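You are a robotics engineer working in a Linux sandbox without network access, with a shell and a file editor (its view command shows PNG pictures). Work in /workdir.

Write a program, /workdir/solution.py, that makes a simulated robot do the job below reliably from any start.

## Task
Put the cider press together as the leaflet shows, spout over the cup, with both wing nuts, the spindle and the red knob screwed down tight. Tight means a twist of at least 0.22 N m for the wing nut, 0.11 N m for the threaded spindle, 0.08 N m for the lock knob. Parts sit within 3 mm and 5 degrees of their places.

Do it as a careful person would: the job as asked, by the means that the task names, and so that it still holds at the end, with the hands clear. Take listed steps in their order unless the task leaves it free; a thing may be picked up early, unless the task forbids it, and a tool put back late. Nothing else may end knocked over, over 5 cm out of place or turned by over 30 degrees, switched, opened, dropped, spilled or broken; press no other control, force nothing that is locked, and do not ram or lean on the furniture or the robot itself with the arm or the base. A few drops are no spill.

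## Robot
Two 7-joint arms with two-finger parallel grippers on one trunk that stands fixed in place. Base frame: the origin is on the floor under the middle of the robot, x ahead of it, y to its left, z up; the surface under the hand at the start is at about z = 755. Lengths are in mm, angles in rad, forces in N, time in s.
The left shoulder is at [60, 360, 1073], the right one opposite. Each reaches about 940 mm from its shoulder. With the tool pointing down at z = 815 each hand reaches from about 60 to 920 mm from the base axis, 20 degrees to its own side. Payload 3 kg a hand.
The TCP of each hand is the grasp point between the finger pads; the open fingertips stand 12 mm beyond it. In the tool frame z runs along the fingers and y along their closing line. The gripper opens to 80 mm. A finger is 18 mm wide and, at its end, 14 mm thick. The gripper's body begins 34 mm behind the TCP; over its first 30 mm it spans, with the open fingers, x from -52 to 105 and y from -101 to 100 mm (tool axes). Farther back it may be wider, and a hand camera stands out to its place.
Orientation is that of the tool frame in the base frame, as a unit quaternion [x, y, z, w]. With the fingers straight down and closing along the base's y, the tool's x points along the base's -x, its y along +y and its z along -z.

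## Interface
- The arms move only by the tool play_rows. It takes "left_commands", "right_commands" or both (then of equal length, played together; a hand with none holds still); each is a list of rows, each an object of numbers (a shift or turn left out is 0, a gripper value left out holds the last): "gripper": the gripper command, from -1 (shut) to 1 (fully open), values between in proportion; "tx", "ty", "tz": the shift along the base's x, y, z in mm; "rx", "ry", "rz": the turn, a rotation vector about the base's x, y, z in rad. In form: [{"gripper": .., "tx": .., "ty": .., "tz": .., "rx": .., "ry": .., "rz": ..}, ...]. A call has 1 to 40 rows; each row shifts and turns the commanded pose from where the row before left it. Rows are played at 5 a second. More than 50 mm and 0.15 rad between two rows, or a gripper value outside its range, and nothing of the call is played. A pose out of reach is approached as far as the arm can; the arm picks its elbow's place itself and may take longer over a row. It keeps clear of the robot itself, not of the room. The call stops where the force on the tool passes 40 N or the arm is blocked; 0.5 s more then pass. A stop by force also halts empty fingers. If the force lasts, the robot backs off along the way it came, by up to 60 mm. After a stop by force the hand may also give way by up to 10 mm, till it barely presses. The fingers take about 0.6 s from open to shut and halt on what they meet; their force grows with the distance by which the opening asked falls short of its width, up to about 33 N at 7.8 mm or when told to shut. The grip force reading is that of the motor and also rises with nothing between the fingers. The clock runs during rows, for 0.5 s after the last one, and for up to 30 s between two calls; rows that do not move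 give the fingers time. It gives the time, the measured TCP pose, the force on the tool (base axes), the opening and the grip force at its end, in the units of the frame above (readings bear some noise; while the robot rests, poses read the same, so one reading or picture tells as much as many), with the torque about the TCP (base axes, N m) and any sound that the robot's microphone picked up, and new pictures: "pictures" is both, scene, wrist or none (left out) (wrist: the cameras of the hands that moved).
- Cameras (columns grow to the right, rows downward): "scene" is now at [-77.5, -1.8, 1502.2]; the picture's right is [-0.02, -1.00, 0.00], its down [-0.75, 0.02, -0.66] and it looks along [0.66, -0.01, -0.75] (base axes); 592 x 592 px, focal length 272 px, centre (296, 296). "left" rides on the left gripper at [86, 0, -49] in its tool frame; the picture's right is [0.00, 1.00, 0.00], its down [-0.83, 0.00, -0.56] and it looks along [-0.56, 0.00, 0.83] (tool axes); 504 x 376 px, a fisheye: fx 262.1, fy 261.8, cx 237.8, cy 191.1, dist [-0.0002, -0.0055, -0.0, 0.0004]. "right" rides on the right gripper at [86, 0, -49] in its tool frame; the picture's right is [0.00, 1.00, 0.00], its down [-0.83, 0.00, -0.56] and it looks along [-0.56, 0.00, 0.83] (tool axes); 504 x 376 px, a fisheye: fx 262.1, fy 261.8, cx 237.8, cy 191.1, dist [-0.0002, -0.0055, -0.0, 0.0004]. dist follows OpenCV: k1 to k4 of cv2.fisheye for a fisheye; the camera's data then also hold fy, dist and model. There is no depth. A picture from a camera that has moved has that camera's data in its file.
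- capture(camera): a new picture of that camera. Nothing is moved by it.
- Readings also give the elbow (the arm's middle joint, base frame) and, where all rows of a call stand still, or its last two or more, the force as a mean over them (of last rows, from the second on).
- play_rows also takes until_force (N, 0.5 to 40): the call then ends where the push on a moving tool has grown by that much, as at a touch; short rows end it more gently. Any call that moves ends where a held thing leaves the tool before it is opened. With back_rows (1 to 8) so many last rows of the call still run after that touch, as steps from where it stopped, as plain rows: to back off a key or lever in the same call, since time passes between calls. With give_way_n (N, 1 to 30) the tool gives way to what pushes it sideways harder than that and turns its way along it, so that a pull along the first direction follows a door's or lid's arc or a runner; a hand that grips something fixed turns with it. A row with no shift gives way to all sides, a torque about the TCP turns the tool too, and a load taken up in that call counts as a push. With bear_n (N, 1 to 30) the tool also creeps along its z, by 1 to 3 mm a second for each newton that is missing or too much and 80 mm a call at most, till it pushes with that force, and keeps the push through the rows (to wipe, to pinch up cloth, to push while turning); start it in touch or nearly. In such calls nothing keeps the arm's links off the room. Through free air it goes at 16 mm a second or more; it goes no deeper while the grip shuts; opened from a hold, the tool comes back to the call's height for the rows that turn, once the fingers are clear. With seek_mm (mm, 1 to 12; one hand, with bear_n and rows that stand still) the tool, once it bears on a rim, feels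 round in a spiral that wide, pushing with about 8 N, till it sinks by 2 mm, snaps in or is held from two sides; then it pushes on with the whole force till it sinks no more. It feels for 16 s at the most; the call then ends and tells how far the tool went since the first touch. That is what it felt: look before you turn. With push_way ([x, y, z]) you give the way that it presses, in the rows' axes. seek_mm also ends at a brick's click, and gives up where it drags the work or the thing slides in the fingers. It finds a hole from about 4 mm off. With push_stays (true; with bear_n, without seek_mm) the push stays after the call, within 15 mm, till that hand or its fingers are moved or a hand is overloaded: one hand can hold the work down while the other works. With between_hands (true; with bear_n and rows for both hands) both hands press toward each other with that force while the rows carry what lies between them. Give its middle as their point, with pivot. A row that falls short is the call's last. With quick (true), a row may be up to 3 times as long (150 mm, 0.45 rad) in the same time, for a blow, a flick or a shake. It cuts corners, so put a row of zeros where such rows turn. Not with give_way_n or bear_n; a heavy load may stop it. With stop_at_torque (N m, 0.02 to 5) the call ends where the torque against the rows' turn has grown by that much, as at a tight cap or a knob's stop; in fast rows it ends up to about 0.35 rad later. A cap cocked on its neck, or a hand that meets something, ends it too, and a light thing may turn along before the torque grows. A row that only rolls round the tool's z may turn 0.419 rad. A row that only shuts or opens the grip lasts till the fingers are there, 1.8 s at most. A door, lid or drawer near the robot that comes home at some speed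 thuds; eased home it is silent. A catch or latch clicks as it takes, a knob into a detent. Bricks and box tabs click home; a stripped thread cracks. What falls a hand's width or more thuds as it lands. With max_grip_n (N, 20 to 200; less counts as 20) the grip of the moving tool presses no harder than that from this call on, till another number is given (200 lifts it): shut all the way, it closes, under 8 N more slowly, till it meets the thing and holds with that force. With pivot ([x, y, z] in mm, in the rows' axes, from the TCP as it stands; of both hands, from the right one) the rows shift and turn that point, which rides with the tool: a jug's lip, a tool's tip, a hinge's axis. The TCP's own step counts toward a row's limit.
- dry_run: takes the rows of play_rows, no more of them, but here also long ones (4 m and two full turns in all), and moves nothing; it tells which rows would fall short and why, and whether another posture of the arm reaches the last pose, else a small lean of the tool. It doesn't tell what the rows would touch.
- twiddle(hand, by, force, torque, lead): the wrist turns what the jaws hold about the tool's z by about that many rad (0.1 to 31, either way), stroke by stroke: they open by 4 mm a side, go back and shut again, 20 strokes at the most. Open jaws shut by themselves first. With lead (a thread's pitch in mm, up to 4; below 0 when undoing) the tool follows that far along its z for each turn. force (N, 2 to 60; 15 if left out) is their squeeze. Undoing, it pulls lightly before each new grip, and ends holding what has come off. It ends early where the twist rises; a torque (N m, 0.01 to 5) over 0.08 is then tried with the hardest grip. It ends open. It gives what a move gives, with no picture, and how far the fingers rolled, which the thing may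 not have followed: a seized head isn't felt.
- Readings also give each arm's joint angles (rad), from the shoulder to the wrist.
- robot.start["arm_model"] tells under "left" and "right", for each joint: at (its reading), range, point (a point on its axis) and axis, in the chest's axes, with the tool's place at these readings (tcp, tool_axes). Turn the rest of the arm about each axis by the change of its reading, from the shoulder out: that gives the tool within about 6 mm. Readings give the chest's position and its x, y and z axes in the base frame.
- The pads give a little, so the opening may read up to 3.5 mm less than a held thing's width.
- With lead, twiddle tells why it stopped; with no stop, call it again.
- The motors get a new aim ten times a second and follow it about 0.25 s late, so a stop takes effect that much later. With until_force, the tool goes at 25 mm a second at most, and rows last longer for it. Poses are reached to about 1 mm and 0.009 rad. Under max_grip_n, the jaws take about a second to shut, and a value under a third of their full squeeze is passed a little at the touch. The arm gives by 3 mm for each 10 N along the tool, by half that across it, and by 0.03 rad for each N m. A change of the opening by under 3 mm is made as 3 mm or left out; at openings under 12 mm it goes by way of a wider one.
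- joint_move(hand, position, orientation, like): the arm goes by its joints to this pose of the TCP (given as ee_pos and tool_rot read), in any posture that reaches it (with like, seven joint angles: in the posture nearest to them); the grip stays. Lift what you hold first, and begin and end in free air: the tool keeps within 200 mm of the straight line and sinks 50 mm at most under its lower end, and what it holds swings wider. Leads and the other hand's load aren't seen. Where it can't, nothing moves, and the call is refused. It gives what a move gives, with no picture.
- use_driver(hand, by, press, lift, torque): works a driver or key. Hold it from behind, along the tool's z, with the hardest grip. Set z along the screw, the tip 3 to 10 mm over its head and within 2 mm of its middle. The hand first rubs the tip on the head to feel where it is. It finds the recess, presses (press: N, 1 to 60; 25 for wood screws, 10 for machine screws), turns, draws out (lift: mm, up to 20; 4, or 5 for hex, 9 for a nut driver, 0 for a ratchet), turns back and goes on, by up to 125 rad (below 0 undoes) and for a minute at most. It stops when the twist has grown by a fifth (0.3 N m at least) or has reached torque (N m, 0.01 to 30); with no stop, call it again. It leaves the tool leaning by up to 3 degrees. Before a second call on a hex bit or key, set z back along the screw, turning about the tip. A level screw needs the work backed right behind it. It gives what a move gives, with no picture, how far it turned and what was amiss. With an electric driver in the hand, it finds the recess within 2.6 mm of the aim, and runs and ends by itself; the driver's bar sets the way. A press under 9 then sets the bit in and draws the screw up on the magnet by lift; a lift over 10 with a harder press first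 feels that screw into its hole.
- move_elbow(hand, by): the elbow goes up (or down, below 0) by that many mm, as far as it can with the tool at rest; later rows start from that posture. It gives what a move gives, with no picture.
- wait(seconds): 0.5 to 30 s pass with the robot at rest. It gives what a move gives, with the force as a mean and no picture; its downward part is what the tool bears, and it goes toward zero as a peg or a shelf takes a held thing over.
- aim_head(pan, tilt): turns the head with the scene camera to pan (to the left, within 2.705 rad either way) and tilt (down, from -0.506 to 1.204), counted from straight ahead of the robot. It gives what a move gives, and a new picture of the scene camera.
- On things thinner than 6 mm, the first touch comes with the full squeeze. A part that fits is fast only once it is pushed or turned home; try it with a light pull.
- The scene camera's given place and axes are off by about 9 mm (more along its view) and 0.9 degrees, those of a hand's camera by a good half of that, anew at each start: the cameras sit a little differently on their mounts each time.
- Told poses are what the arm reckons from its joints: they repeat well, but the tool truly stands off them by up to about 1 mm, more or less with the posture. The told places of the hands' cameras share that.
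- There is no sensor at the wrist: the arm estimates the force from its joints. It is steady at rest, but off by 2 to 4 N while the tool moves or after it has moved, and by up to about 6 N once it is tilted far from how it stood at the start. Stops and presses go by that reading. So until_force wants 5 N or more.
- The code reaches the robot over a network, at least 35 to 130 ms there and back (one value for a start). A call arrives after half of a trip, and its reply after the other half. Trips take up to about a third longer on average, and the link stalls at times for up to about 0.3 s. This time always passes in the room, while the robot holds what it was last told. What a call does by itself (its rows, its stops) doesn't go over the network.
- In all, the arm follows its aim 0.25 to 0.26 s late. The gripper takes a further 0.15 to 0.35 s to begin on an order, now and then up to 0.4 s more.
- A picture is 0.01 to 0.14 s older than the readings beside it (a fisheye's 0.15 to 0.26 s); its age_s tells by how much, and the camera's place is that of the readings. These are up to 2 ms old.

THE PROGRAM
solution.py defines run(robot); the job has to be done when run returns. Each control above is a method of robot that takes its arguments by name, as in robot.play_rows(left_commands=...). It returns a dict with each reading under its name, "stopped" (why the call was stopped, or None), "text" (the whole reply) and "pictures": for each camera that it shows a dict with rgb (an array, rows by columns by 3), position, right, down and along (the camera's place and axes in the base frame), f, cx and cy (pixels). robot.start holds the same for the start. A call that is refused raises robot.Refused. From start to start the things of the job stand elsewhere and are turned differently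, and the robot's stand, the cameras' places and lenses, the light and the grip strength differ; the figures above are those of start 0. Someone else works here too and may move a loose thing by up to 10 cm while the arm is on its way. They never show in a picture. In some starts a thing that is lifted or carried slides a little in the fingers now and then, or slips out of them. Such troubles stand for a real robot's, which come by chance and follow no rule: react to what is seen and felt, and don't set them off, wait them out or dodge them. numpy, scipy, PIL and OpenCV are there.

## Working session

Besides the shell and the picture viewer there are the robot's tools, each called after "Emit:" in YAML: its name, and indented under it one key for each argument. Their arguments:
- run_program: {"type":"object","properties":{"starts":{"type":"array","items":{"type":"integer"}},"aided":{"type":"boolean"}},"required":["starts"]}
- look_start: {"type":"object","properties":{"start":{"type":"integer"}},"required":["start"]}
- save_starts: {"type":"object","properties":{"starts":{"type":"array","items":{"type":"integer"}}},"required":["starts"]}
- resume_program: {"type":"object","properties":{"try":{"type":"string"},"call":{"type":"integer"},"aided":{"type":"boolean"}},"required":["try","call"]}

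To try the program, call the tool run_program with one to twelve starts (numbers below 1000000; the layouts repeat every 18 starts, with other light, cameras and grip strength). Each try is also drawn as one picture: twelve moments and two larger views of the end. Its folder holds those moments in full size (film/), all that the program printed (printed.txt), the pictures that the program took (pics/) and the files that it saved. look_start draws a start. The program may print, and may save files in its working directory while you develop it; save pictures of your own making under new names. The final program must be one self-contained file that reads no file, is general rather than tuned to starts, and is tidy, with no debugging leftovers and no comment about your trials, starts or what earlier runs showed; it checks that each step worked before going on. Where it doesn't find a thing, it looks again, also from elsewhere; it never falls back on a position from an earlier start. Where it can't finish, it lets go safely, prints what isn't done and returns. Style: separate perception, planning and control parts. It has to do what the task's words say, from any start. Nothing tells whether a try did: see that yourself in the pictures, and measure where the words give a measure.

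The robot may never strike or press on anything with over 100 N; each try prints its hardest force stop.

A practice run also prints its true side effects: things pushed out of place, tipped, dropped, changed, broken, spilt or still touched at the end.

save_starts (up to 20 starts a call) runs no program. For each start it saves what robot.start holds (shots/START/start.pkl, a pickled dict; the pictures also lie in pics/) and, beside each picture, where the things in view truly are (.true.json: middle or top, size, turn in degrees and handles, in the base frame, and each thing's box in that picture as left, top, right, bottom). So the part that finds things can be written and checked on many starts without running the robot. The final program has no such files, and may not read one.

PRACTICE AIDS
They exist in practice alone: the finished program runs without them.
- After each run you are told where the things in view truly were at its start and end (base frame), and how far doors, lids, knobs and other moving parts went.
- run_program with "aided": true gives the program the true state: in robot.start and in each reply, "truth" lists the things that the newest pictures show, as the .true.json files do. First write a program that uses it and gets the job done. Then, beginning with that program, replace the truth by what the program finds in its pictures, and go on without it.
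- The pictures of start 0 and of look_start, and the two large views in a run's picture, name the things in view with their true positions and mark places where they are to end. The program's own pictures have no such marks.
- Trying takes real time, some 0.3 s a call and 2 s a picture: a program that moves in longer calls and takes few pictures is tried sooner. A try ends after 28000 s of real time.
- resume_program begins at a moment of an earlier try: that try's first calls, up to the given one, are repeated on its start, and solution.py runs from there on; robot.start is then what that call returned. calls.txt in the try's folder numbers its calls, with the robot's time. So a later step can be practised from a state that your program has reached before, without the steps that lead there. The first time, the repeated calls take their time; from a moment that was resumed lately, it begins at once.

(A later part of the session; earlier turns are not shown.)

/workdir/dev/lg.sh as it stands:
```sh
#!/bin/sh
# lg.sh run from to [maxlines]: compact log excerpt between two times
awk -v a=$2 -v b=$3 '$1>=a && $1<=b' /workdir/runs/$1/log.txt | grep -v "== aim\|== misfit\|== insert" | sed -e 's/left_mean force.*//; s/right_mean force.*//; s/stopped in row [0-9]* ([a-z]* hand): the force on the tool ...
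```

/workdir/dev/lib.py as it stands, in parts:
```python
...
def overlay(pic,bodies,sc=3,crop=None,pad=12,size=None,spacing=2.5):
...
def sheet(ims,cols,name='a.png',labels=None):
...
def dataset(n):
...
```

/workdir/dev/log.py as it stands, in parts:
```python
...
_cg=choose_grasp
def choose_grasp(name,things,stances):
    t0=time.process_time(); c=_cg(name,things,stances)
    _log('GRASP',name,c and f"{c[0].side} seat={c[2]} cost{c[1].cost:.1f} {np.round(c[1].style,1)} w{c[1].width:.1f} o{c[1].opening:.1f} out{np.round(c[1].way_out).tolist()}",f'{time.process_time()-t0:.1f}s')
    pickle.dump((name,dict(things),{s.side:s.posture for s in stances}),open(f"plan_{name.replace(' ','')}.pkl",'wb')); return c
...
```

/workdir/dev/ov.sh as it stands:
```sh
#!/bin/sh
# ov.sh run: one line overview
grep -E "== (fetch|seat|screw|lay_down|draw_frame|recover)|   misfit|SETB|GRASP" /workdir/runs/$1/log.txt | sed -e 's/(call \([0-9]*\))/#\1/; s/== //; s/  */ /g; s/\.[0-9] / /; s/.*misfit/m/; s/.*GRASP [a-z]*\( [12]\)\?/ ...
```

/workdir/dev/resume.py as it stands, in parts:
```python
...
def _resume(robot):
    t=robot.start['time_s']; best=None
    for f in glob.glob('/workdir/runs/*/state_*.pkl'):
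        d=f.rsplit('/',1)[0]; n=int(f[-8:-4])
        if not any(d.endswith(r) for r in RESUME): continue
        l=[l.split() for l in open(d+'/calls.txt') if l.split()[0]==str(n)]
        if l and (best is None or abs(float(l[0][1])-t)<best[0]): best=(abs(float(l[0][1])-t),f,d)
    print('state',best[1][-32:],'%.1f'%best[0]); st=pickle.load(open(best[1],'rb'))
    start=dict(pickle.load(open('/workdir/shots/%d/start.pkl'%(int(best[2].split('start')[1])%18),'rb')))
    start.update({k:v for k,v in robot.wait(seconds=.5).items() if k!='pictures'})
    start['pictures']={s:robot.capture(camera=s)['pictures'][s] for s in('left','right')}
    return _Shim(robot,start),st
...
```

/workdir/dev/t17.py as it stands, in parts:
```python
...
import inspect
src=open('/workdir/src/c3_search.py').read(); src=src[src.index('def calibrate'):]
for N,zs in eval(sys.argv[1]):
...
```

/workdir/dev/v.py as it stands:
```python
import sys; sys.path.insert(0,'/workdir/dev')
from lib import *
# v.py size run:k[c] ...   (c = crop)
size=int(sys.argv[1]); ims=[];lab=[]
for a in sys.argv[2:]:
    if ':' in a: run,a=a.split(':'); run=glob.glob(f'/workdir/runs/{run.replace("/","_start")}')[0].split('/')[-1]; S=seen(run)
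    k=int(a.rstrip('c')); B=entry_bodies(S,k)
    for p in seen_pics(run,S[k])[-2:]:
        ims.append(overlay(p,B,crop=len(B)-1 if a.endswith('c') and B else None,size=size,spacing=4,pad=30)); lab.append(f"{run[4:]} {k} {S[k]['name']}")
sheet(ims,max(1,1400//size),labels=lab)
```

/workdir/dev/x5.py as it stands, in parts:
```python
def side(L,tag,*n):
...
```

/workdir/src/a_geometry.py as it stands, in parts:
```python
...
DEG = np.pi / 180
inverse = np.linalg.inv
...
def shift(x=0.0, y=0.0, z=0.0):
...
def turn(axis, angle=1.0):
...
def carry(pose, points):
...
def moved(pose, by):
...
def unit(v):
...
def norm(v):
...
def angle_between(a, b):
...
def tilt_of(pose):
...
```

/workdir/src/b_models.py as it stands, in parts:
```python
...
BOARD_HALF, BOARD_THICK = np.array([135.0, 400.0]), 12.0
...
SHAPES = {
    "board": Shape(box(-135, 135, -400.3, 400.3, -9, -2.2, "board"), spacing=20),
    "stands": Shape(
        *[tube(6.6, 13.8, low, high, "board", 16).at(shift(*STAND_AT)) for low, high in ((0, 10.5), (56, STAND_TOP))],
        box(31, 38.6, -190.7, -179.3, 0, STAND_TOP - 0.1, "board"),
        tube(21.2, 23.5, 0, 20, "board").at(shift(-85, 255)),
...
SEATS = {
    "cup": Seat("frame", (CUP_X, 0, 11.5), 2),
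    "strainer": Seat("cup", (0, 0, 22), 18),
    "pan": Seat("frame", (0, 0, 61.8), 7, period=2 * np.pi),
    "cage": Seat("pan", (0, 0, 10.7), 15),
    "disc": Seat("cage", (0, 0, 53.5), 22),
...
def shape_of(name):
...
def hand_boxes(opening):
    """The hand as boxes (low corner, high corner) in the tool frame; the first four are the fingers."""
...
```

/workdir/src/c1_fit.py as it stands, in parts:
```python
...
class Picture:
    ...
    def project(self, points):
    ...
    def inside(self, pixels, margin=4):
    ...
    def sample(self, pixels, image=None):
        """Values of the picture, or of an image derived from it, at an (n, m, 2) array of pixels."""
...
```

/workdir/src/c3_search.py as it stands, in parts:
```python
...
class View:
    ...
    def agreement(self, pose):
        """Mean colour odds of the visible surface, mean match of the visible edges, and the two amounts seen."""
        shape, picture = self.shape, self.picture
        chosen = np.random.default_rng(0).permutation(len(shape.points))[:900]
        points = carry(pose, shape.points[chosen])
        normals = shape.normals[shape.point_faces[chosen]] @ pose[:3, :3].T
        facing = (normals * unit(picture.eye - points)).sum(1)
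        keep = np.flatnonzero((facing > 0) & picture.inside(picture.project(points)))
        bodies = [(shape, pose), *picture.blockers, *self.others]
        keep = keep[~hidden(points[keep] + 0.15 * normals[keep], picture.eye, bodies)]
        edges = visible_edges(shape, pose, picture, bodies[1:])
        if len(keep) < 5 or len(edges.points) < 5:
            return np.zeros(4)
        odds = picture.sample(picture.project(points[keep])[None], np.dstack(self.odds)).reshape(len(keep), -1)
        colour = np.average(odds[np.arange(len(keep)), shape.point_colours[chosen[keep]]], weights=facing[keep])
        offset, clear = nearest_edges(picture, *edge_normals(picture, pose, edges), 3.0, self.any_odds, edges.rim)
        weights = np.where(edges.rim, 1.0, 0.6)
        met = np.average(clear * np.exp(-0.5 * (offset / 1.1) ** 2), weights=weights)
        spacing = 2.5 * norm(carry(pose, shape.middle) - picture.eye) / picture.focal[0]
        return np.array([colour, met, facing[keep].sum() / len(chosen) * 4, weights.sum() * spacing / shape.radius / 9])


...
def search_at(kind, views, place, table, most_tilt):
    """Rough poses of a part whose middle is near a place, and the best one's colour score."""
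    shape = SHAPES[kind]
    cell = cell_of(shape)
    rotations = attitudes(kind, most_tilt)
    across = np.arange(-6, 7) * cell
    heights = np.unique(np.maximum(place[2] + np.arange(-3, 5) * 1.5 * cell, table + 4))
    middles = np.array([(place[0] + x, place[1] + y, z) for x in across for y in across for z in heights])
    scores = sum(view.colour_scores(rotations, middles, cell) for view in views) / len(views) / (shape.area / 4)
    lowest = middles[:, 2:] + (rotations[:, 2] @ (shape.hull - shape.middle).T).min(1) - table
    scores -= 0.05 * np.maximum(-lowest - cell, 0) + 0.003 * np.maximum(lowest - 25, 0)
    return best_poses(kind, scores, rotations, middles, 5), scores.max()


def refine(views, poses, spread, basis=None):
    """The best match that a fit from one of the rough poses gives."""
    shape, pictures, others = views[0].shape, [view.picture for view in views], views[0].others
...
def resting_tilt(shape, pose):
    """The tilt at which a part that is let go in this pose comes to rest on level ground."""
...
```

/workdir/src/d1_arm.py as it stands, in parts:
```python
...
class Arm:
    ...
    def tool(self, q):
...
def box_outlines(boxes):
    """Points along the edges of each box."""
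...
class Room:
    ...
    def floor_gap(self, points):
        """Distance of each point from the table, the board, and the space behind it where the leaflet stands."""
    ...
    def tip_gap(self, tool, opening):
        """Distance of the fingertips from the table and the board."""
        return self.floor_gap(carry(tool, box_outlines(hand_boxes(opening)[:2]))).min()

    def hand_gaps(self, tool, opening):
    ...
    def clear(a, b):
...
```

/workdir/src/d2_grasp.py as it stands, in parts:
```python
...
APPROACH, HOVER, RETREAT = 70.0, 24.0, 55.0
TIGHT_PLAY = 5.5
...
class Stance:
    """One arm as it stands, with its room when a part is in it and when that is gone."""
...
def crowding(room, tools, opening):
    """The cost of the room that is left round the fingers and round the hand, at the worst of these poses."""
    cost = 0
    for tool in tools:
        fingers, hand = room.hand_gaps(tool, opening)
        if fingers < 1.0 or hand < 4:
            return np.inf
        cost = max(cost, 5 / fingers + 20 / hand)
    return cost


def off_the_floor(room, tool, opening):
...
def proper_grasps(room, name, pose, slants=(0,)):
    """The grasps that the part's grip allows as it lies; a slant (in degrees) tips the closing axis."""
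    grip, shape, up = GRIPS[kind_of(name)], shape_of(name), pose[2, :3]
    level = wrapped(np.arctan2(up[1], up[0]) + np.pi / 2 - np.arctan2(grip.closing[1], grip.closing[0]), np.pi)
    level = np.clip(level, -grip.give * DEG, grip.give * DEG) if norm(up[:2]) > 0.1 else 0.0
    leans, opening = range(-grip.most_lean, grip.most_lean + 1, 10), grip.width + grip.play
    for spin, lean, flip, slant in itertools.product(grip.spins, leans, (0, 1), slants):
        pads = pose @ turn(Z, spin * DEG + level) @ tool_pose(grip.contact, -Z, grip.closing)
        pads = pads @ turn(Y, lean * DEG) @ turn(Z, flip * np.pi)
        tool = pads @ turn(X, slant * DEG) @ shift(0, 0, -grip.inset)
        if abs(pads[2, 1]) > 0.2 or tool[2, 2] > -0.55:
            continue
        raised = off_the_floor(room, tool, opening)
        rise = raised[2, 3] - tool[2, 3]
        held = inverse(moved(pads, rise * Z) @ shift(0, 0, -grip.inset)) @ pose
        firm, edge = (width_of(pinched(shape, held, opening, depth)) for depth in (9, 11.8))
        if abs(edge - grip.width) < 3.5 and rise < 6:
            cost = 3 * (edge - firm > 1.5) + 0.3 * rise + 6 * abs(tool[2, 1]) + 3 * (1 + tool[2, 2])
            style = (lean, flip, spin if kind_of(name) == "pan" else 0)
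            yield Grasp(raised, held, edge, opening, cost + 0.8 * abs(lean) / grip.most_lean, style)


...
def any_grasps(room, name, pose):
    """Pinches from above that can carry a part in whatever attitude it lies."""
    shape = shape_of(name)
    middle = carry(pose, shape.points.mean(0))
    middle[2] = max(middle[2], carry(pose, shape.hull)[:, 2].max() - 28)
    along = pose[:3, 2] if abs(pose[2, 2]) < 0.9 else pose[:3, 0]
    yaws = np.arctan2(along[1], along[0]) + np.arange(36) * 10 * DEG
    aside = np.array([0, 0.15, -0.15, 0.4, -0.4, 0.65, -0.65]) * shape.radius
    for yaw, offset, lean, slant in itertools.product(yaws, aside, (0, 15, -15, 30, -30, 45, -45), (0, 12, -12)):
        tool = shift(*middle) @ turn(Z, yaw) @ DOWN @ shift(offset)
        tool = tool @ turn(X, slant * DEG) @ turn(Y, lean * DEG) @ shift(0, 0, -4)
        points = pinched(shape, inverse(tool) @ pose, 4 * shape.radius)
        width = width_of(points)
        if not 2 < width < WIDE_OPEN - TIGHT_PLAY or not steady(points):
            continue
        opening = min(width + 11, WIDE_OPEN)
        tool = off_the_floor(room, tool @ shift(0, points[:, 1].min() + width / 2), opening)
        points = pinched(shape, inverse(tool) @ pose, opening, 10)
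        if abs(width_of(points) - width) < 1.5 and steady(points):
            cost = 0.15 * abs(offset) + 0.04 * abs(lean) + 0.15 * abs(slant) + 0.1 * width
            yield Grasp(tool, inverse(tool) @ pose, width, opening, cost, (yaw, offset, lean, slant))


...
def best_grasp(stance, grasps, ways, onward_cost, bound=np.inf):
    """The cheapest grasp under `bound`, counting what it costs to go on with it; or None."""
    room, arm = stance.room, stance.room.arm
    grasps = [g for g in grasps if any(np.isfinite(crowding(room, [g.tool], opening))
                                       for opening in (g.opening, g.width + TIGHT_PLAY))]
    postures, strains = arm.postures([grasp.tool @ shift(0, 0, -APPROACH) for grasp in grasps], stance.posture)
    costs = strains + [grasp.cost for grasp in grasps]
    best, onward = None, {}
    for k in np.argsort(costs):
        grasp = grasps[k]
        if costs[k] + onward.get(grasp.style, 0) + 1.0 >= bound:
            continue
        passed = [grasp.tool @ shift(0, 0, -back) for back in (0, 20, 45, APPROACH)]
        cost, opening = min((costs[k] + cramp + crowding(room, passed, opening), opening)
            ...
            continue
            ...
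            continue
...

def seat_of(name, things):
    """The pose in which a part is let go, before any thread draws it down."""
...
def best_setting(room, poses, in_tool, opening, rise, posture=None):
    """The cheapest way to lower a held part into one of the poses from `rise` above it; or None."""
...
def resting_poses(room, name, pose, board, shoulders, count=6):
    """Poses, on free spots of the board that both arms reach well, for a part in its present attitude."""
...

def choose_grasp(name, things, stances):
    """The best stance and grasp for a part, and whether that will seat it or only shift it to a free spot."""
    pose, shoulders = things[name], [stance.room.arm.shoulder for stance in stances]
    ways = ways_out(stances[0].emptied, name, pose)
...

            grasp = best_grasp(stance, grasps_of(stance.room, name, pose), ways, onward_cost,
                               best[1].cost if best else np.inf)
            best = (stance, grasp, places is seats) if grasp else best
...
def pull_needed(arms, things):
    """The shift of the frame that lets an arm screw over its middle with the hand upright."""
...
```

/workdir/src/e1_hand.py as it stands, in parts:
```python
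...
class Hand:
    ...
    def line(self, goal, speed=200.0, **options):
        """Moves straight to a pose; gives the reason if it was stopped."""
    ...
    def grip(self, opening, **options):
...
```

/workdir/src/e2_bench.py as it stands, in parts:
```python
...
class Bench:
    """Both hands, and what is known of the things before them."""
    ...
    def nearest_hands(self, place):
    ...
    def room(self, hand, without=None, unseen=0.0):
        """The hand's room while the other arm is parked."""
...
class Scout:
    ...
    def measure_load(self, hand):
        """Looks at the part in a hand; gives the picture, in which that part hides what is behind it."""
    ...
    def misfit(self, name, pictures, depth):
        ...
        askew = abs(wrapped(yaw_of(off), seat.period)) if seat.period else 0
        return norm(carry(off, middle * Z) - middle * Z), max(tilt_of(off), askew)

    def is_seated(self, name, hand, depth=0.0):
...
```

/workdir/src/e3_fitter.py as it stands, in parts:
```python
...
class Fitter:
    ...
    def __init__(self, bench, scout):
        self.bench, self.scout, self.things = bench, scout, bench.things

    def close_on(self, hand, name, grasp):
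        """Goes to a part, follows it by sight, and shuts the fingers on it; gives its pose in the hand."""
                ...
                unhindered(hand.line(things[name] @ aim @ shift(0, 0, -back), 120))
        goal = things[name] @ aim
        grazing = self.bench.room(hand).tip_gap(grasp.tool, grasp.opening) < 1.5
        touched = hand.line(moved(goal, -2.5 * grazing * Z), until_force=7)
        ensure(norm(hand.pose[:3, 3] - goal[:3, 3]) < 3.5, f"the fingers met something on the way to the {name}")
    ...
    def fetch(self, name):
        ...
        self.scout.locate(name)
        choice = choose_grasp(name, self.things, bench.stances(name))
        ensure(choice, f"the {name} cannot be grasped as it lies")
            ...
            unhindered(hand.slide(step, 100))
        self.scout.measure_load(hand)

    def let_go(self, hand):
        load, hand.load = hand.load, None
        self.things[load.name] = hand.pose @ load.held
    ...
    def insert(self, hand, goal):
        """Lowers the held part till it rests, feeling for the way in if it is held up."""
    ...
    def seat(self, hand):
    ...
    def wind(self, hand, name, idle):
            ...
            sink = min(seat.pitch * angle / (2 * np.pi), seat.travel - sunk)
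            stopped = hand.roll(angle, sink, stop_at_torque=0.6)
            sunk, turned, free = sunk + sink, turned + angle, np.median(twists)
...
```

```bash
cd /workdir && sh dev/ov.sh 026_start11; sh dev/lg.sh 026_start11 443 480 70 135 | grep -v "held nut"
```

```text
 0 draw_frame #0| 0 fetch nut 1 #0|G right cost7.9 [-100 1 0] w41.0 o51.5| 432 SETBACK the fingers met something on the way to the nut 1| 432 recover #15| 434 fetch nut 1 #17|G right cost8.0 [-100 1 0] w41.0 o51.5| 465 seat nut 1 #36|m 0.9 1.7| 479 screw nut 1 #48|m 2.1 1.1|m 2.1 1.0| 596 fetch nut 2 #126|G right cost15.0 [120 0 0] w41.0 o46.5| 615 SETBACK the fingers met something on the way to the nut 2| 615 recover #140| 617 fetch nut 2 #143|G right seat=False cost7.2 [7.1 0. 0. 0. ] w12.8 o23.8| 642 SETBACK the fingers met something on the way to the nut 2| 642 recover #159| 644 fetch nut 2 #161|G right cost16.4 [120 0 0] w41.0 o46.5| 668 SETBACK the fingers met something on the way to the nut 2| 668 recover #177| 671 fetch nut 2 #180|G right seat=False cost7.2 [7.1 0. 0. 0. ] w12.8 o23.8| 696 SETBACK the fingers met something on the way to the nut 2| 696 recover #196| 697 fetch nut 2 #198|G right seat=False cost7.2 [7.1 0. 0. 0. ] w12.8 o23.8| 722 SETBACK the fingers met something on the way to the nut 2| 722 recover #214| 724 fetch nut 2 #216|G right seat=False cost7.2 [7.1 0. 0. 0. ] w12.8 o23.8| 749 SETBACK the fingers met something on the way to the nut 2| 749 recover #232| 750 fetch nut 2 #234|G right seat=False cost7.2 [7.1 0. 0. 0. ] w12.8 o23.8| 775 SETBACK the fingers met something on the way to the nut 2| 775 recover #250| 777 fetch nut 2 #252|G right seat=False cost7.2 [7.1 0. 0. 0. ] w12.8 o23.8| 802 SETBACK the fingers met something on the way to the nut 2| 802 recover #268|
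 443.3 #21 join r -> [478.9 -262.1 901.5] F[-0.8 -1.5 -1.9] Tz0.0 o51.1
 444.4 [4] find nut 1 p[4, 5] [438.8 -263. 763.6] y154.3 t90.0 c1.8 e0.68 s1.0 err[0.8 -1. 0.6] tilt90
 444.4 [5] track nut 2 p[4, 5] [453.4 -199.9 763.8] y46.4 t89.0 c1.8 e0.69 s1.0 err[0.4 -0.9 0.8] tilt90
 444.4 GRASP nut 1 right seat=True cost8.0 [-100 1 0] w41.0 o51.5 out[[0.0, 0.0, 85.0]]
 448.4 #24 play r -> [478.9 -262.1 901.6] F[-0.8 -1.5 -2.] Tz-0.01 o51.1 
 455.3 #25 join r -> [434.3 -269.8 838.] F[-0.2 0. -1.1] Tz0.03 o51.1
 456.4 [6] track nut 1 p[6] [439.1 -263. 763.5] y154.2 t90.1 c1.4 e0.58 s1.1 err[1.1 -1. 0.5] tilt90
 457.4 #28 play r [3.2 6. -39.3] -> [437.1 -264. 798.8] F[-1.4 -1.3 -0.6] Tz-0.04 o51.1
 458.5 [7] track nut 1 p[7] [439. -263.2 763.6] y154.0 t90.1 c1.4 e0.52 s1.1 err[1. -1.2 0.6] tilt90
 460.7 #31 play r [2.5 5. -32.5] until_force -> [439.7 -258.8 768.9] F[-2.1 -2.8 -0.7] Tz0.04 o51.1 TOUCH
 461.5 #32 play r [0. 0. 0.7] -> [439.4 -259. 769.7] F[-1.2 -2.3 -0.8] Tz-0.03 o51.1
 463.1 #33 play r -> [439.3 -258.9 769.7] F[-0.5 -2.6 -0.6] Tz-0.06 o40.7 
 464.7 #34 play r [0. 0. 84.9] -> [439.5 -259. 854.1] F[0.3 -0.6 -1.6] Tz0.09 o40.7
 465.7 == seat nut 1 (call 36)
 470.0 #37 join r -> [645.4 -227. 1010.9] F[-0.8 -1.8 1.3] Tz0.03 o40.7
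 470.9 #38 join r -> [647.1 -128.1 1024.9] F[-1.4 -1.9 1.] Tz-0.08 o40.7
 471.9 [10] press frame p[9] [615.5 -22.7 877.8] y-0.4 t0.0 c0.8 e0.56 s0.1 err[-2.5 -2.7 0.8] tilt0
 471.9 [11] track frame p[9] [615.9 -22.8 877.8] y-0.3 t0.0 c0.0 e0.00 s0.0 err[-2.1 -2.8 0.8] tilt0
 471.9 aim [1.1 0.1 -27.5] [1.5 0.3 0.] held [-11.3 0.2 3.9] [98.7 -0.3 16.1]
 473.3 #41 play r [1.1 0.1 -16.] R [1.5 0.3 0.] -> [648.4 -127.8 1008.1] F[1.2 -2.7 2.1] Tz0.25 o40.7
 474.4 [13] press frame p[10] [615.4 -23.1 877.8] y-0.3 t0.0 c1.2 e0.52 s0.1 err[-2.6 -3.1 0.8] tilt0
 474.4 [14] track frame p[10] [615.5 -23.1 877.8] y-0.3 t0.0 c0.0 e0.00 s0.0 err[-2.5 -3.1 0.8] tilt0
 474.4 aim [0.2 0.1 -11.3] [-0.4 0.2 -0.] held [-11.1 0.2 3.9] [98.7 -0.3 16.1]
 476.2 #44 play r [0. 0. -16.3] until_force -> [649.1 -128. 997.8] F[-0.1 -2.3 -0.1] Tz0.13 o40.7 TOUCH
 477.1 #45 play r -> [648. -128. 997.9] F[-0.8 -1.7 -0.6] Tz0.18 o51.4 
 478.3 #46 play r [-1.1 -54.2 -9.3] -> [647.1 -182. 988.3] F[-1.1 -0.8 -0.1] Tz0.16 o51.4
 479.3 [15] press frame p[11] [615.3 -23.7 877.8] y-0.2 t0.0 c0.7 e0.54 s0.2 err[-2.7 -2.7 0.8] tilt0
 479.3 [16] track nut 1 p[11] [649.6 -123.1 997.6] y177.5 t1.7 c1.6 e0.63 s1.1 err[0.6 -2.1 0.6] tilt0
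 479.3 misfit 0.9 mm 1.7 deg
 479.3 == screw nut 1 (call 48)
```

```bash
cd /workdir && sh dev/lg.sh 026_start11 430 433 70 135 | grep play; sh dev/lg.sh 026_start11 480 643 170 135 | grep -v "held nut" | sed -e 's/play r //; s/ R \[[-0-9. ]* \([-0-9.]*\)\]/ R\1/; s/stop_at_torque/S/' | awk '!/^ *[0-9.]* #[0-9]* -> .* o(49|50)/' | cut -c1-120; python3 dev/v.py 460 026/11:27c 28c 29c
```

```text
 432.8 #15 play r [2.6 4.7 -32.] until_force -> [440. -260.7 777.9] F[-1.5 -0.6 1.6] Tz-0.06 o51.1 TOUCH
 480.6 #49 -> [647.2 -182. 988.4] F[-1.1 -1. -0.1] Tz0.17 o51.4 
 482.5 #50 join r -> [589.3 -139.1 1195.4] F[0. -1.9 0.] Tz0.01 o51.4
 484.4 #51 join r -> [648.6 -122.1 1026.8] F[-1.8 -2.5 0.] Tz0.05 o51.4
 485.4 [17] press frame p[12] [615.6 -22.9 877.6] y-0.7 t0.0 c0.8 e0.51 s0.4 err[-2.4 -1.9 0.6] tilt0
 486.4 #54 [-0.5 0.1 -0.1] -> [648.6 -122.5 1026.7] F[-1.8 -2.7 0.] Tz0.06 o51.4
 487.4 [18] press frame p[13] [615.6 -22.6 877.6] y-0.9 t0.0 c1.1 e0.52 s0.4 err[-2.4 -1.6 0.6] tilt0
 488.4 #57 [-0.8 0.3 0.] -> [647.4 -122.4 1026.8] F[-1.6 -2.7 -0.2] Tz0.08 o51.4
 489.4 #58 R-45.3 -> [647.5 -122. 1026.7] F[-0.3 -0.5 -0.5] Tz0.06 o51.4
 490.5 #59 R48.4 -> [647.6 -122.9 1026.8] F[0.8 -1. -1.3] Tz-0.01 o51.4
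 492.0 #60 [0. 0. -24.] until_force -> [647.3 -122.5 1003.1] F[0.3 -0.6 -1.] Tz-0.01 o51.4
 492.0 == wind right nut 1 (call 60)
 493.2 #61 -> [647.2 -121.1 1002.9] F[0.9 2.1 -0.9] Tz0.0 o16.3 
 494.3 #62 [0. 0. -0.2] R-48. S -> [647.8 -120.1 1002.8] F[4.9 5.9 0.6] Tz0.09 o16.3
 498.1 #64 R178.7 -> [647. -123.2 1002.1] F[-2.7 0.9 0.1] Tz0.12 o50.3
 499.7 #65 -> [648. -121.8 1002.7] F[1.3 2.4 0.7] Tz-0.05 o16.3 
 501.9 #66 [0. 0. -0.6] R-174.8 S -> [648.6 -122.6 1002.] F[3.4 -0.6 -1.9] Tz-0.05 o16.3
 505.2 #68 R174.5 -> [647.6 -123. 1001.4] F[-2.2 -1. -0.5] Tz-0.08 o50.3
 506.3 #69 -> [647.7 -121.9 1001.5] F[-0.1 -1. -0.4] Tz0.0 o15.9 
 508.4 #70 [0. 0. -0.6] R-174.6 S -> [647.7 -121.9 1000.9] F[1.4 1.1 0.2] Tz0.01 o15.2
 511.8 #72 R174.9 -> [647.1 -122.6 1000.4] F[0. -1.2 -1.5] Tz0.05 o50.3
 513.1 #73 -> [647.5 -122.4 1001.] F[1.9 -0.2 -2.1] Tz-0.02 o15.2 
 515.3 #74 [0. 0. -0.6] R-174.8 S -> [648.1 -123.1 1000.5] F[2.5 -1.2 -1.7] Tz0.08 o15.2
 518.6 #76 R174.7 -> [647. -122.8 1000.] F[0.9 -2.7 -0.1] Tz0.05 o50.3
 520.5 #77 -> [647.3 -122.2 1000.] F[2.3 -1.3 -0.7] Tz0.03 o15.5 
 522.6 #78 [0. 0. -0.6] R-174.8 S -> [647.9 -123.1 999.6] F[1.8 -1.6 -0.6] Tz0.05 o15.2
 526.0 #80 R174.8 -> [646.8 -122.8 999.3] F[-1.1 -1.3 -1.2] Tz-0.02 o50.3
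 527.7 #81 -> [647.3 -122.6 999.4] F[-0.2 -0.7 -1.] Tz0.08 o15.5 
 529.8 #82 [0. 0. -0.6] R-174.7 S -> [647.7 -122.9 998.9] F[-0.4 -3.1 -0.3] Tz0.14 o15.2
 533.5 #84 R174.6 -> [647.6 -122.5 998.3] F[0.4 -1.3 -0.9] Tz0.1 o50.3
 535.4 #85 -> [647.5 -122.6 998.] F[0.3 -1.3 -1.5] Tz0.12 o15.5 
 537.5 #86 [0. 0. -0.6] R-174.6 S -> [647.8 -122.7 997.7] F[0.2 -4. -0.7] Tz0.21 o15.5
 540.8 #88 R174.6 -> [647.5 -122.7 997.5] F[-1. -2. -1.2] Tz0.02 o50.3
 542.5 #89 -> [647.4 -122.7 997.4] F[-1.9 -3.8 -1.5] Tz0.06 o15.9 
 544.7 #90 [0. 0. -0.6] R-174.6 S -> [647.7 -123.3 996.8] F[0.9 -0.7 -0.2] Tz-0.06 o15.5
 548.0 #92 R174.6 -> [646.9 -122.3 996.8] F[-1. -1.8 -1.3] Tz0.07 o49.6
 549.9 #93 -> [647. -122.5 997.] F[-0.4 -2.4 -1.7] Tz0.12 o15.5 
 552.0 #94 [0. 0. -0.6] R-174.7 S -> [647.7 -123. 996.4] F[-2.8 -2.2 -1.4] Tz0.05 o15.2
 555.4 #96 R174.7 -> [647.5 -122.6 996.5] F[-0.5 -0.8 -0.3] Tz0.09 o50.3
 556.7 #97 -> [647.6 -123. 996.5] F[-1.1 -1. -0.2] Tz0.06 o15.5 
 558.9 #98 [0. 0. -0.6] R-174.9 S -> [647.6 -122.9 995.8] F[0.7 -4.8 -1.8] Tz0.16 o15.5
 562.2 #100 R174.6 -> [647.2 -122.9 995.4] F[-0.8 -2.4 -1.5] Tz-0.03 o50.3
 563.7 #101 -> [647.3 -122.6 995.3] F[-0.8 -3.4 -1.2] Tz-0.02 o15.5 
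 565.9 #102 [0. 0. -0.6] R-174. S -> [647.5 -123.2 994.5] F[-0.1 -1.4 -1.] Tz0.03 o15.2
 569.5 #104 R174. -> [647.5 -122.5 994.7] F[0.9 -0.6 -2.1] Tz-0.05 o50.3
 571.4 #105 -> [647.3 -122.4 994.9] F[-1.4 -1.9 -1.] Tz0.02 o15.5 
 573.5 #106 [0. 0. -0.6] R-174.5 S -> [648. -123.4 994.1] F[5. -1.5 -0.5] Tz0.23 o15.5
 576.9 #108 R174.5 -> [647.6 -122.4 993.5] F[0.9 0.3 -1.5] Tz0.09 o49.6
 578.8 #109 -> [647.2 -122.4 993.3] F[-1.5 0. -0.6] Tz0.18 o15.5 
 580.9 #110 [0. 0. -0.6] R-174.4 S -> [647.5 -123.1 992.9] F[-0.7 -2.5 -0.4] Tz0.35 o15.2
 581.7 #111 R-4. -> [647.1 -122.7 992.9] F[-0.3 -1.1 -0.4] Tz0.1 o15.5
 582.4 #112 R-4. -> [647.2 -122.8 992.9] F[0.3 0.1 -0.1] Tz0.26 o15.9
 583.2 #113 R-4. -> [647.3 -122.8 992.9] F[-1.3 0.3 -0.8] Tz0.5 o15.9
 583.9 #114 R-4. -> [647.3 -122.9 992.9] F[0.4 0.3 -0.4] Tz0.46 o15.9
 584.7 #115 R-4. -> [647.3 -122.9 992.9] F[1.8 0.1 -0.4] Tz0.51 o16.3
 585.4 #116 R-4. -> [647.3 -122.9 992.9] F[0.5 -0.7 -0.9] Tz0.74 o16.3
 587.5 #118 [0. 0. 45.] -> [647.3 -122.9 1037.4] F[1.7 -0.5 -2.6] Tz0.13 o50.3
 588.6 [19] press frame p[14] [615.2 -23.6 877.8] y-1.7 t0.0 c1.2 e0.50 s0.2 err[-2.8 -1.6 0.8] tilt0
 588.6 [20] track nut 1 p[14] [648.3 -123.8 989.8] y146.2 t1.1 c1.1 e0.59 s0.7 err[1.3 -0.8 0.8] tilt0
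 588.6 misfit 2.1 mm 1.1 deg
 591.4 #121 join r -> [624.8 -123.8 1097.5] F[-1.5 -1.2 -0.3] Tz-0.01 o50.3
 595.5 #124 join r -> [645.6 -145.1 1098.] F[0. -0.8 -0.7] Tz0.04 o50.3
 596.5 [21] press frame p[14, 15, 16] [615.3 -24. 877.5] y-1.8 t0.1 c1.1 e0.52 s0.5 err[-2.7 -2. 0.5] tilt0
 596.5 [22] track nut 1 p[14, 15, 16] [648.1 -124. 989.5] y-34.0 t0.9 c1.3 e0.55 s0.9 err[1.1 -1. 0.5] tilt0
 596.5 misfit 2.1 mm 1.0 deg
 596.5 == fetch nut 2 (call 126)
 599.9 #127 join r -> [464.5 -192.5 907.] F[0.3 0.6 -1.5] Tz0.18 o50.3
 604.0 #130 join r -> [432.4 -163.8 901.3] F[1. -0.7 -0.7] Tz0.13 o50.3
 605.0 [23] find nut 2 p[17, 18] [453.7 -199.9 763.5] y47.1 t90.0 c1.7 e0.70 s1.1 err[0.7 -0.9 0.5] tilt90
 605.0 [24] track knob p[17, 18] [484.6 -143.9 782.8] y7.4 t0.4 c1.6 e0.74 s0.9 err[0.6 -0.9 0.8] tilt0
 605.0 GRASP nut 2 right seat=True cost15.0 [120 0 0] w41.0 o46.5 out[[0.0, 0.0, 85.0]]
 608.0 #133 -> [432.5 -163.6 901.4] F[1. -0.7 -0.9] Tz0.12 o46.2 
 610.1 #134 join r -> [477.3 -221.4 831.7] F[-1.7 -0.4 -0.3] Tz0.06 o46.2
 611.2 [25] track nut 2 p[19] [453.4 -199.9 763.6] y47.3 t90.0 c1.9 e0.70 s1.0 err[0.4 -0.9 0.6] tilt90
 612.2 #137 [-14.6 13.7 -34.1] -> [462.1 -207.8 798.] F[1.5 -3.2 -1.4] Tz0.11 o46.2
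 613.2 [26] track nut 2 p[20] [453.5 -199.9 763.7] y47.4 t90.1 c1.7 e0.71 s1.1 err[0.5 -0.9 0.7] tilt90
 615.0 #140 [-10.8 10.7 -28.7] until_force -> [456.5 -202.1 781.9] F[-0.4 -1.2 -1.5] Tz0.06 o46.2 TOUCH
 615.0 SETBACK the fingers met something on the way to the nut 2
 615.0 == recover (call 140)
 615.7 #141 -> [456.6 -202.1 781.9] F[-0.6 -0.9 -1.2] Tz0.08 o46.2 
 616.8 #142 [8.1 -7.5 19.] -> [463.8 -209.4 800.4] F[-0.8 -0.8 -2.1] Tz0.15 o46.2
 617.8 #143 [8.1 -7.5 19.] -> [472.1 -217.1 820.2] F[-0.4 -0.8 -0.4] Tz0.07 o46.2
 617.8 == fetch nut 2 (call 143)
 619.0 #144 join r -> [464.6 -205.8 907.] F[-1.3 -0.8 -1.3] Tz0.03 o46.2
 623.7 #147 join r -> [462.5 -200.5 915.1] F[0.9 -0.2 -0.2] Tz0.13 o46.2
 626.7 #148 join r -> [473.4 -163.9 901.6] F[-1.9 0.3 0.1] Tz0.0 o46.2
 627.8 [27] find nut 2 p[21, 22] [453.4 -199.8 763.5] y47.7 t90.0 c1.8 e0.67 s1.1 err[0.4 -0.8 0.5] tilt90
 627.8 [28] track knob p[21, 22] [484.6 -143.9 782.5] y7.8 t1.0 c1.6 e0.66 s0.9 err[0.6 -0.9 0.5] tilt0
 627.8 GRASP nut 2 right seat=False cost7.2 [7.1 0. 0. 0.] w12.8 o23.8 out[[0.0, 0.0, 85.0]]
 632.8 #151 -> [473.5 -164. 901.7] F[-1.9 0.3 0.1] Tz0.01 o24.1 
 635.0 #152 join r -> [427.9 -168. 891.8] F[-2. -0.9 -0.8] Tz-0.08 o24.1
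 637.9 #153 join r -> [455.9 -201.6 839.1] F[1.8 -2.3 0.4] Tz0.16 o24.1
 639.0 [29] track nut 2 p[23] [453.6 -199.3 763.6] y47.4 t90.0 c1.9 e0.57 s0.9 err[0.6 -0.3 0.6] tilt90
 640.0 #156 [-0.2 0.4 -39.6] -> [455.5 -201. 800.2] F[-0.8 -0.5 -0.6] Tz0.05 o24.1
 641.0 [30] track nut 2 p[24] [453.3 -199.2 763.8] y47.3 t90.0 c1.7 e0.57 s0.8 err[0.3 -0.2 0.8] tilt90
 642.9 #159 [0.5 -0. -32.5] until_force -> [455.7 -200.8 779.2] F[-1.6 -0.5 -0.8] Tz0.19 o24.1 TOUCH
 642.9 SETBACK the fingers met something on the way to the nut 2
 642.9 == recover (call 159)
```

```bash
cd /workdir && grep "until_force" runs/026_start11/log.txt | sed 's/.*play r//' | cut -c1-230; ls runs/026_start11/film | head -20
```

```text
 [  2.6   4.7 -32. ] until_force -> [ 440.  -260.7  777.9] F[-1.5 -0.6  1.6] Tz-0.06 o51.1 q7=1.29 stopped in row 1 (right hand): the force on the tool changed by as much as was asked; the commanded pose now lies on the row's line
 [  2.5   5.  -32.5] until_force -> [ 439.7 -258.8  768.9] F[-2.1 -2.8 -0.7] Tz0.04 o51.1 q7=1.32 stopped in row 1 (right hand): the force on the tool changed by as much as was asked; the commanded pose now lies on the row's line,
 [  0.    0.  -16.3] until_force -> [ 649.1 -128.   997.8] F[-0.1 -2.3 -0.1] Tz0.13 o40.7 q7=0.62 stopped in row 1 (right hand): the force on the tool changed by as much as was asked; the commanded pose now lies on the row's line,
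 [  0.   0. -24.] until_force -> [ 647.3 -122.5 1003.1] F[ 0.3 -0.6 -1. ] Tz-0.01 o51.4 q7=0.46
 [-10.8  10.7 -28.7] until_force -> [ 456.5 -202.1  781.9] F[-0.4 -1.2 -1.5] Tz0.06 o46.2 q7=0.47 stopped in row 1 (right hand): the force on the tool changed by as much as was asked; the commanded pose now lies on the row's line,
 [  0.5  -0.  -32.5] until_force -> [ 455.7 -200.8  779.2] F[-1.6 -0.5 -0.8] Tz0.19 o24.1 q7=-0.38 stopped in row 1 (right hand): the force on the tool changed by as much as was asked; the commanded pose now lies on the row's line
 [-10.4  10.5 -28.5] until_force -> [ 455.9 -201.9  782.2] F[ 0.  -2.3  0.1] Tz-0.01 o46.2 q7=0.48 stopped in row 1 (right hand): the force on the tool changed by as much as was asked; the commanded pose now lies on the row's line
 [ -0.1   0.4 -32.4] until_force -> [ 455.5 -201.7  779.4] F[-2.1 -1.3  0.9] Tz-0.02 o24.1 q7=-0.38 stopped in row 1 (right hand): the force on the tool changed by as much as was asked; the commanded pose now lies on the row's lin
 [  1.    0.5 -32.5] R [ 0.6 -0.1  0.5] until_force -> [ 456.1 -200.8  779.3] F[-0.5 -0.4 -2.2] Tz0.14 o24.1 q7=-0.38 stopped in row 1 (right hand): the force on the tool changed by as much as was asked; the commanded pose now lie
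 [  0.8   0.2 -33.3] until_force -> [ 456.8 -200.4  779.4] F[-1.2 -1.4 -1.2] Tz-0.02 o24.1 q7=-0.35 stopped in row 1 (right hand): the force on the tool changed by as much as was asked; the commanded pose now lies on the row's lin
 [  1.    1.1 -32.9] until_force -> [ 456.2 -200.4  779.4] F[-1.2 -1.2  0.1] Tz0.14 o24.1 q7=-0.38 stopped in row 1 (right hand): the force on the tool changed by as much as was asked; the commanded pose now lies on the row's line
 [  0.6  -0.  -32.8] R [ 0.3 -0.1 -0.6] until_force -> [ 456.4 -200.3  779.4] F[-1.1  0.1  0.2] Tz0.03 o24.1 q7=-0.37 stopped in row 1 (right hand): the force on the tool changed by as much as was asked; the commanded pose now lie
00_403s.png
01_428s.png
02_455s.png
03_505s.png
04_534s.png
05_562s.png
06_592s.png
07_624s.png
08_658s.png
09_731s.png
10_771s.png
11_806s.png
```

View /workdir/runs/026_start11/film.png

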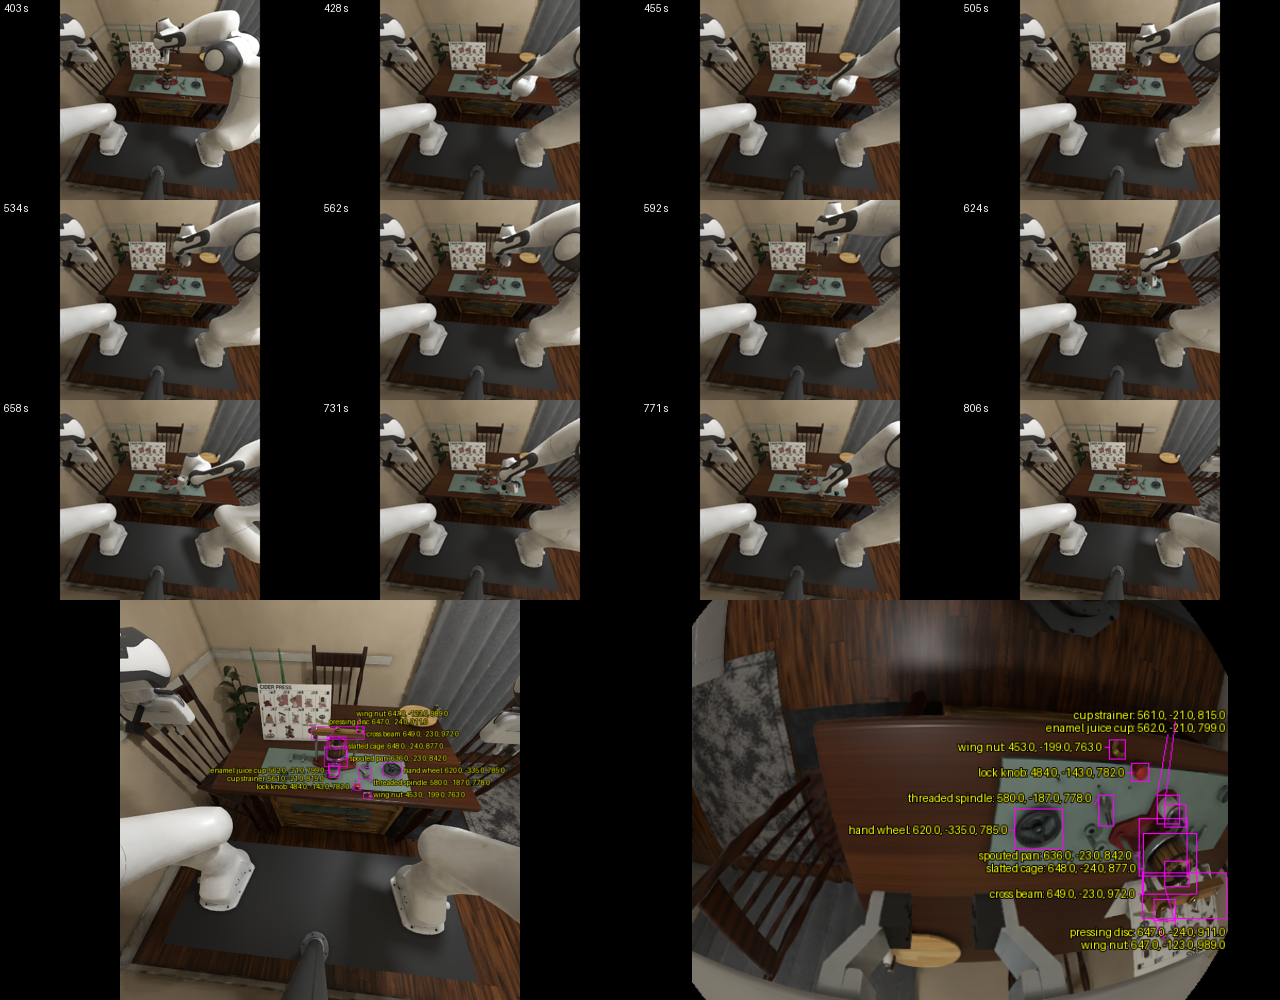

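```bash
cd /workdir && python3 - <<'E'
p='src/d1_arm.py'; s=open(p).read()
s=s.replace('''        """Distance of the fingertips from the table and the board."""
        return self.floor_gap(carry(tool, box_outlines(hand_boxes(opening)[:2]))).min()
''','''        """Height of the fingertips over the table, or over the board where they are near it."""
        tips = carry(tool, box_outlines(hand_boxes(opening)[:2]))
        on_board = carry(self.from_board, tips)
        near = (abs(on_board[:, :2]) < BOARD_HALF + 3).all(1)
        return min(tips[:, 2].min() - self.floor, on_board[near, 2].min(initial=np.inf))
''')
open(p,'w').write(s)

p='src/d2_grasp.py'; s=open(p).read()
s=s.replace("        if fingers < 1.0 or hand < 4:","        if fingers < 1.0 or hand < 4 or room.tip_gap(tool, opening) < 0:")
s=s.replace("for back in (0, 20, 45, APPROACH)]","for back in (0, 9, 20, 45, APPROACH)]")
s=s.replace('''    leans, opening = range(-grip.most_lean, grip.most_lean + 1, 10), grip.width + grip.play
''','''    leans, opening = range(-grip.most_lean, grip.most_lean + 1, 10), grip.width + grip.play
''')
s=s.replace('''        raised = off_the_floor(room, tool, opening)
''','''        raised = off_the_floor(room, tool, grip.width + TIGHT_PLAY)
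''')
s=s.replace('''        tool = off_the_floor(room, tool @ shift(0, points[:, 1].min() + width / 2), opening)
''','''        tool = off_the_floor(room, tool @ shift(0, points[:, 1].min() + width / 2), width + TIGHT_PLAY)
''')
s=s.replace('''def choose_grasp(name, things, stances):
    """The best stance and grasp for a part, and whether that will seat it or only shift it to a free spot."""
''','''def untried(grasps, failed):
    """The grasps that are unlike all of the tool poses that have failed."""
    return [grasp for grasp in grasps if not any(
        norm((grasp.tool - tool)[:3, 3]) < 5 and abs(grasp.tool[:3, 1] @ tool[:3, 1]) > np.cos(8 * DEG)
        and angle_between(grasp.tool[:3, 2], tool[:3, 2]) < 15 * DEG for tool in failed)]


def choose_grasp(name, things, stances, failed):
    """The best stance and grasp for a part, and whether that will seat it or only shift it to a free spot."""
''')
s=s.replace('''            grasp = best_grasp(stance, grasps_of(stance.room, name, pose), ways, onward_cost,
                               best[1].cost if best else np.inf)''','''            grasps = untried(grasps_of(stance.room, name, pose), failed)
            grasp = best_grasp(stance, grasps, ways, onward_cost, best[1].cost if best else np.inf)''')
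s=s.replace('''            return best
    return None


STROKE''','''            return best
    return choose_grasp(name, things, stances, failed[1:]) if failed else None


STROKE''')
open(p,'w').write(s)

p='src/e3_fitter.py'; s=open(p).read()
s=s.replace('''        self.bench, self.scout, self.things = bench, scout, bench.things
''','''        self.bench, self.scout, self.things = bench, scout, bench.things
        self.failed = []  # tool poses at which the part in question could not be taken
''')
s=s.replace('''        goal = things[name] @ aim
        grazing''','''        goal = things[name] @ aim
        self.failed.append(goal)
        grazing''')
s=s.replace("choice = choose_grasp(name, self.things, bench.stances(name))","choice = choose_grasp(name, self.things, bench.stances(name), self.failed)")
s=s.replace('''        self.scout.measure_load(hand)

    def let_go''','''        self.scout.measure_load(hand)
        self.failed.clear()

    def let_go''')
open(p,'w').write(s)

p='src/c3_search.py'; s=open(p).read()
s=s.replace('''        if len(keep) < 5 or len(edges.points) < 5:
            return np.zeros(4)
        odds = picture.sample(picture.project(points[keep])[None], np.dstack(self.odds)).reshape(len(keep), -1)
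        colour = np.average(odds[np.arange(len(keep)), shape.point_colours[chosen[keep]]], weights=facing[keep])
''','''        if len(edges.points) < 8:
            return np.zeros(4)
        odds = picture.sample(picture.project(points)[None], np.dstack(self.odds)).reshape(len(points), -1)
        colour = odds[keep, shape.point_colours[chosen[keep]]] @ facing[keep] / (facing[keep].sum() + 1e-6)
''')
open(p,'w').write(s)

p='src/e2_bench.py'; s=open(p).read()
s=s.replace('''        return norm(carry(off, middle * Z) - middle * Z), max(tilt_of(off), askew)
''','''        aside = 0.5 if seat.pitch else 1.0  # a thread centres the part by itself
        return norm((carry(off, middle * Z) - middle * Z) * (aside, aside, 1)), max(tilt_of(off), askew)
''')
open(p,'w').write(s)

p='dev/log.py'; s=open(p).read()
s=s.replace("def choose_grasp(name,things,stances):\n    t0=time.process_time(); c=_cg(name,things,stances)","def choose_grasp(name,things,stances,failed):\n    t0=time.process_time(); c=_cg(name,things,stances,failed)")
open(p,'w').write(s)
p='dev/resume.py'; s=open(p).read()
s=s.replace("st=pickle.load(open(best[1],'rb'))","st=pickle.load(open(best[1],'rb')); _S['n']=int(best[1][-8:-4])+3; _S['t']=t")
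open(p,'w').write(s)
E
grep -n "^38[2-6] " runs/026_start11/calls.txt; for f in runs/026_start11/state_0*; do n=${f##*_}; n=${n%.pkl}; mv $f runs/026_start11/tmp_$(printf %04d $((10#$n+258))).pkl; done; for f in runs/026_start11/tmp_*; do mv $f ${f/tmp_/state_}; done; ls runs/026_start11/state* | head -7
cat > dev/p4.py <<'E'
import sys; sys.path.insert(0,'/workdir/dev')
from lib import *
class R: pass
def bench_of(n):
    r=R(); r.start=pickle.load(open(f'/workdir/shots/{n}/start.pkl','rb')); b=Bench(r); b.unseen=0.; return b
def stances(b,name):
    return [Stance(h.side,h.parking,b.room(h),b.room(h,name)) for h in b.nearest_hands(b.things[name][:3,3])]
if __name__=='__main__':
  for n in map(int,sys.argv[1:]):
    b=bench_of(n); T=b.things; T.update(pickle.load(open(f'/workdir/tmp/close{n}.pkl','rb'))[0]); line=[]; t0=time.time()
    T['frame']=moved(T['frame'],pull_needed([h.arm for h in b.hands.values()],T))
    for name in SEATS:
        if name in T:
          for relay in range(3):
            c=choose_grasp(name,T,stances(b,name),[])
            if c is None: line.append(f'{name}:NONE'); break
            st,g,ok=c; slant=abs(g.tool[2,1])>.1
            if not ok or g.cost>10 or slant or len(g.way_out)>1: line.append(f"{name}:{st.side[0]}{'' if ok else ' RELAY'+('any' if len(g.style)>3 else '')}{' slant'*int(slant)}{' way'*(len(g.way_out)>1)} {g.cost:.0f}")
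            if ok: break
            h=b.hands[st.side]; s=best_setting(st.emptied,resting_poses(st.emptied,name,T[name],T['board'],[x.arm.shoulder for x in b.hands.values()]),g.held,g.opening,HOVER)
            T[name]=s.part; sh=shape_of(name); p=s.part; out=unit(p[:3,2]*(1,1,0)+1e-6*X); p=shift(*p[:3,3])@turn(np.cross(Z,out),resting_tilt(sh,p)-tilt_of(p))@shift(*-p[:3,3])@p
            T[name]=moved(p,(T['board'][2,3]-carry(p,sh.hull)[:,2].min())*Z)
        else: line.append(f'{name}:absent')
        T[name]=seat_of(name,T)@shift(0,0,-SEATS[name].travel)
    print(n,'|'.join(line),'%.0fs'%(time.time()-t0),flush=True)
E
time sh dev/par.sh p4.py
```

```text
382:382 595.5 s joint_move
383:383 596.5 s wait
384:384 596.6 s capture
385:385 599.9 s joint_move
386:386 601.0 s wait
runs/026_start11/state_0258.pkl
runs/026_start11/state_0273.pkl
runs/026_start11/state_0275.pkl
runs/026_start11/state_0294.pkl
runs/026_start11/state_0306.pkl
runs/026_start11/state_0384.pkl
runs/026_start11/state_0398.pkl
0 nut 1:l slant 12|nut 2:r RELAYany 7|spindle:l slant 10 22s
1 nut 1:r RELAYany 10 20s
2 beam:r slant 7|nut 1:r 12|nut 2:r RELAYany 12|spindle:r way 13 16s
4 nut 1:r RELAYany 8|nut 2:r RELAYany 9|spindle:r RELAY 12 25s
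5 beam:r slant 15|spindle:r way 11 13s
6 nut 1:r RELAYany 11|spindle:NONE 23s
7 nut 1:r slant 11 15s
8 nut 2:r RELAYany 8|spindle:r slant 16 20s
10 beam:r slant 13|nut 1:r RELAYany 8|spindle:r slant 9 17s
12 nut 1:r RELAYany 8|nut 2:l RELAYany 9 21s
13 nut 2:NONE 17s
14 spindle:r RELAYany slant way 21 20s
15  16s
16 nut 1:r RELAY 13|nut 2:NONE|spindle:r slant 9 17s
17 nut 1:r 14|spindle:r RELAYany slant 18 19s
real	2m36.000s
user	4m40.818s
sys	0m0.776s
```

```bash
cd /workdir && cat > tmp/t.py <<'E'
import sys; sys.path.insert(0,'/workdir/dev')
from lib import *
ims=[]
for n,name in ((6,'spindle'),(13,'nut 2'),(16,'nut 2'),(14,'spindle'),(17,'spindle'),(8,'spindle')):
    M,P,tr=dataset(n); T,mm=pickle.load(open(f'/workdir/tmp/close{n}.pkl','rb'))
    for s in M: M[s].error,M[s].white=mm[s]
    c=carry(T[name],shape_of(name).middle); print(n,carry(inverse(T['board']),c),T[name][:3,2],[ (k,round(norm(carry(v,shape_of(k).middle)-c))) for k,v in T.items() if 0<norm(carry(v,shape_of(k).middle)-c)<80])
    for p in sorted([p for p in P if p.inside(p.project(c),40)],key=lambda p:norm(p.eye-c))[:2]:
        ims.append(overlay(p,[(SHAPES['stands'],T['board']),(shape_of(name),T[name])],crop=1,size=340,pad=50,spacing=5))
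sheet(ims,4)
E
python3 tmp/t.py
```

```text
6 [  12.98 -157.88   11.55] [0.55 0.83 0.12] [('nut 1', 41)]
13 [  61.25 -160.6     8.08] [1.   0.03 0.  ] [('spindle', 75)]
16 [  38.31 -154.75    8.03] [ 1.    0.09 -0.  ] []
14 [  52.89 -166.25   14.45] [ 0.47 -0.88 -0.05] []
17 [  48.39 -181.47   11.74] [0.03 0.99 0.12] []
8 [ -56.67 -170.11   11.75] [-0.02  0.99  0.12] [('knob', 54)]
```

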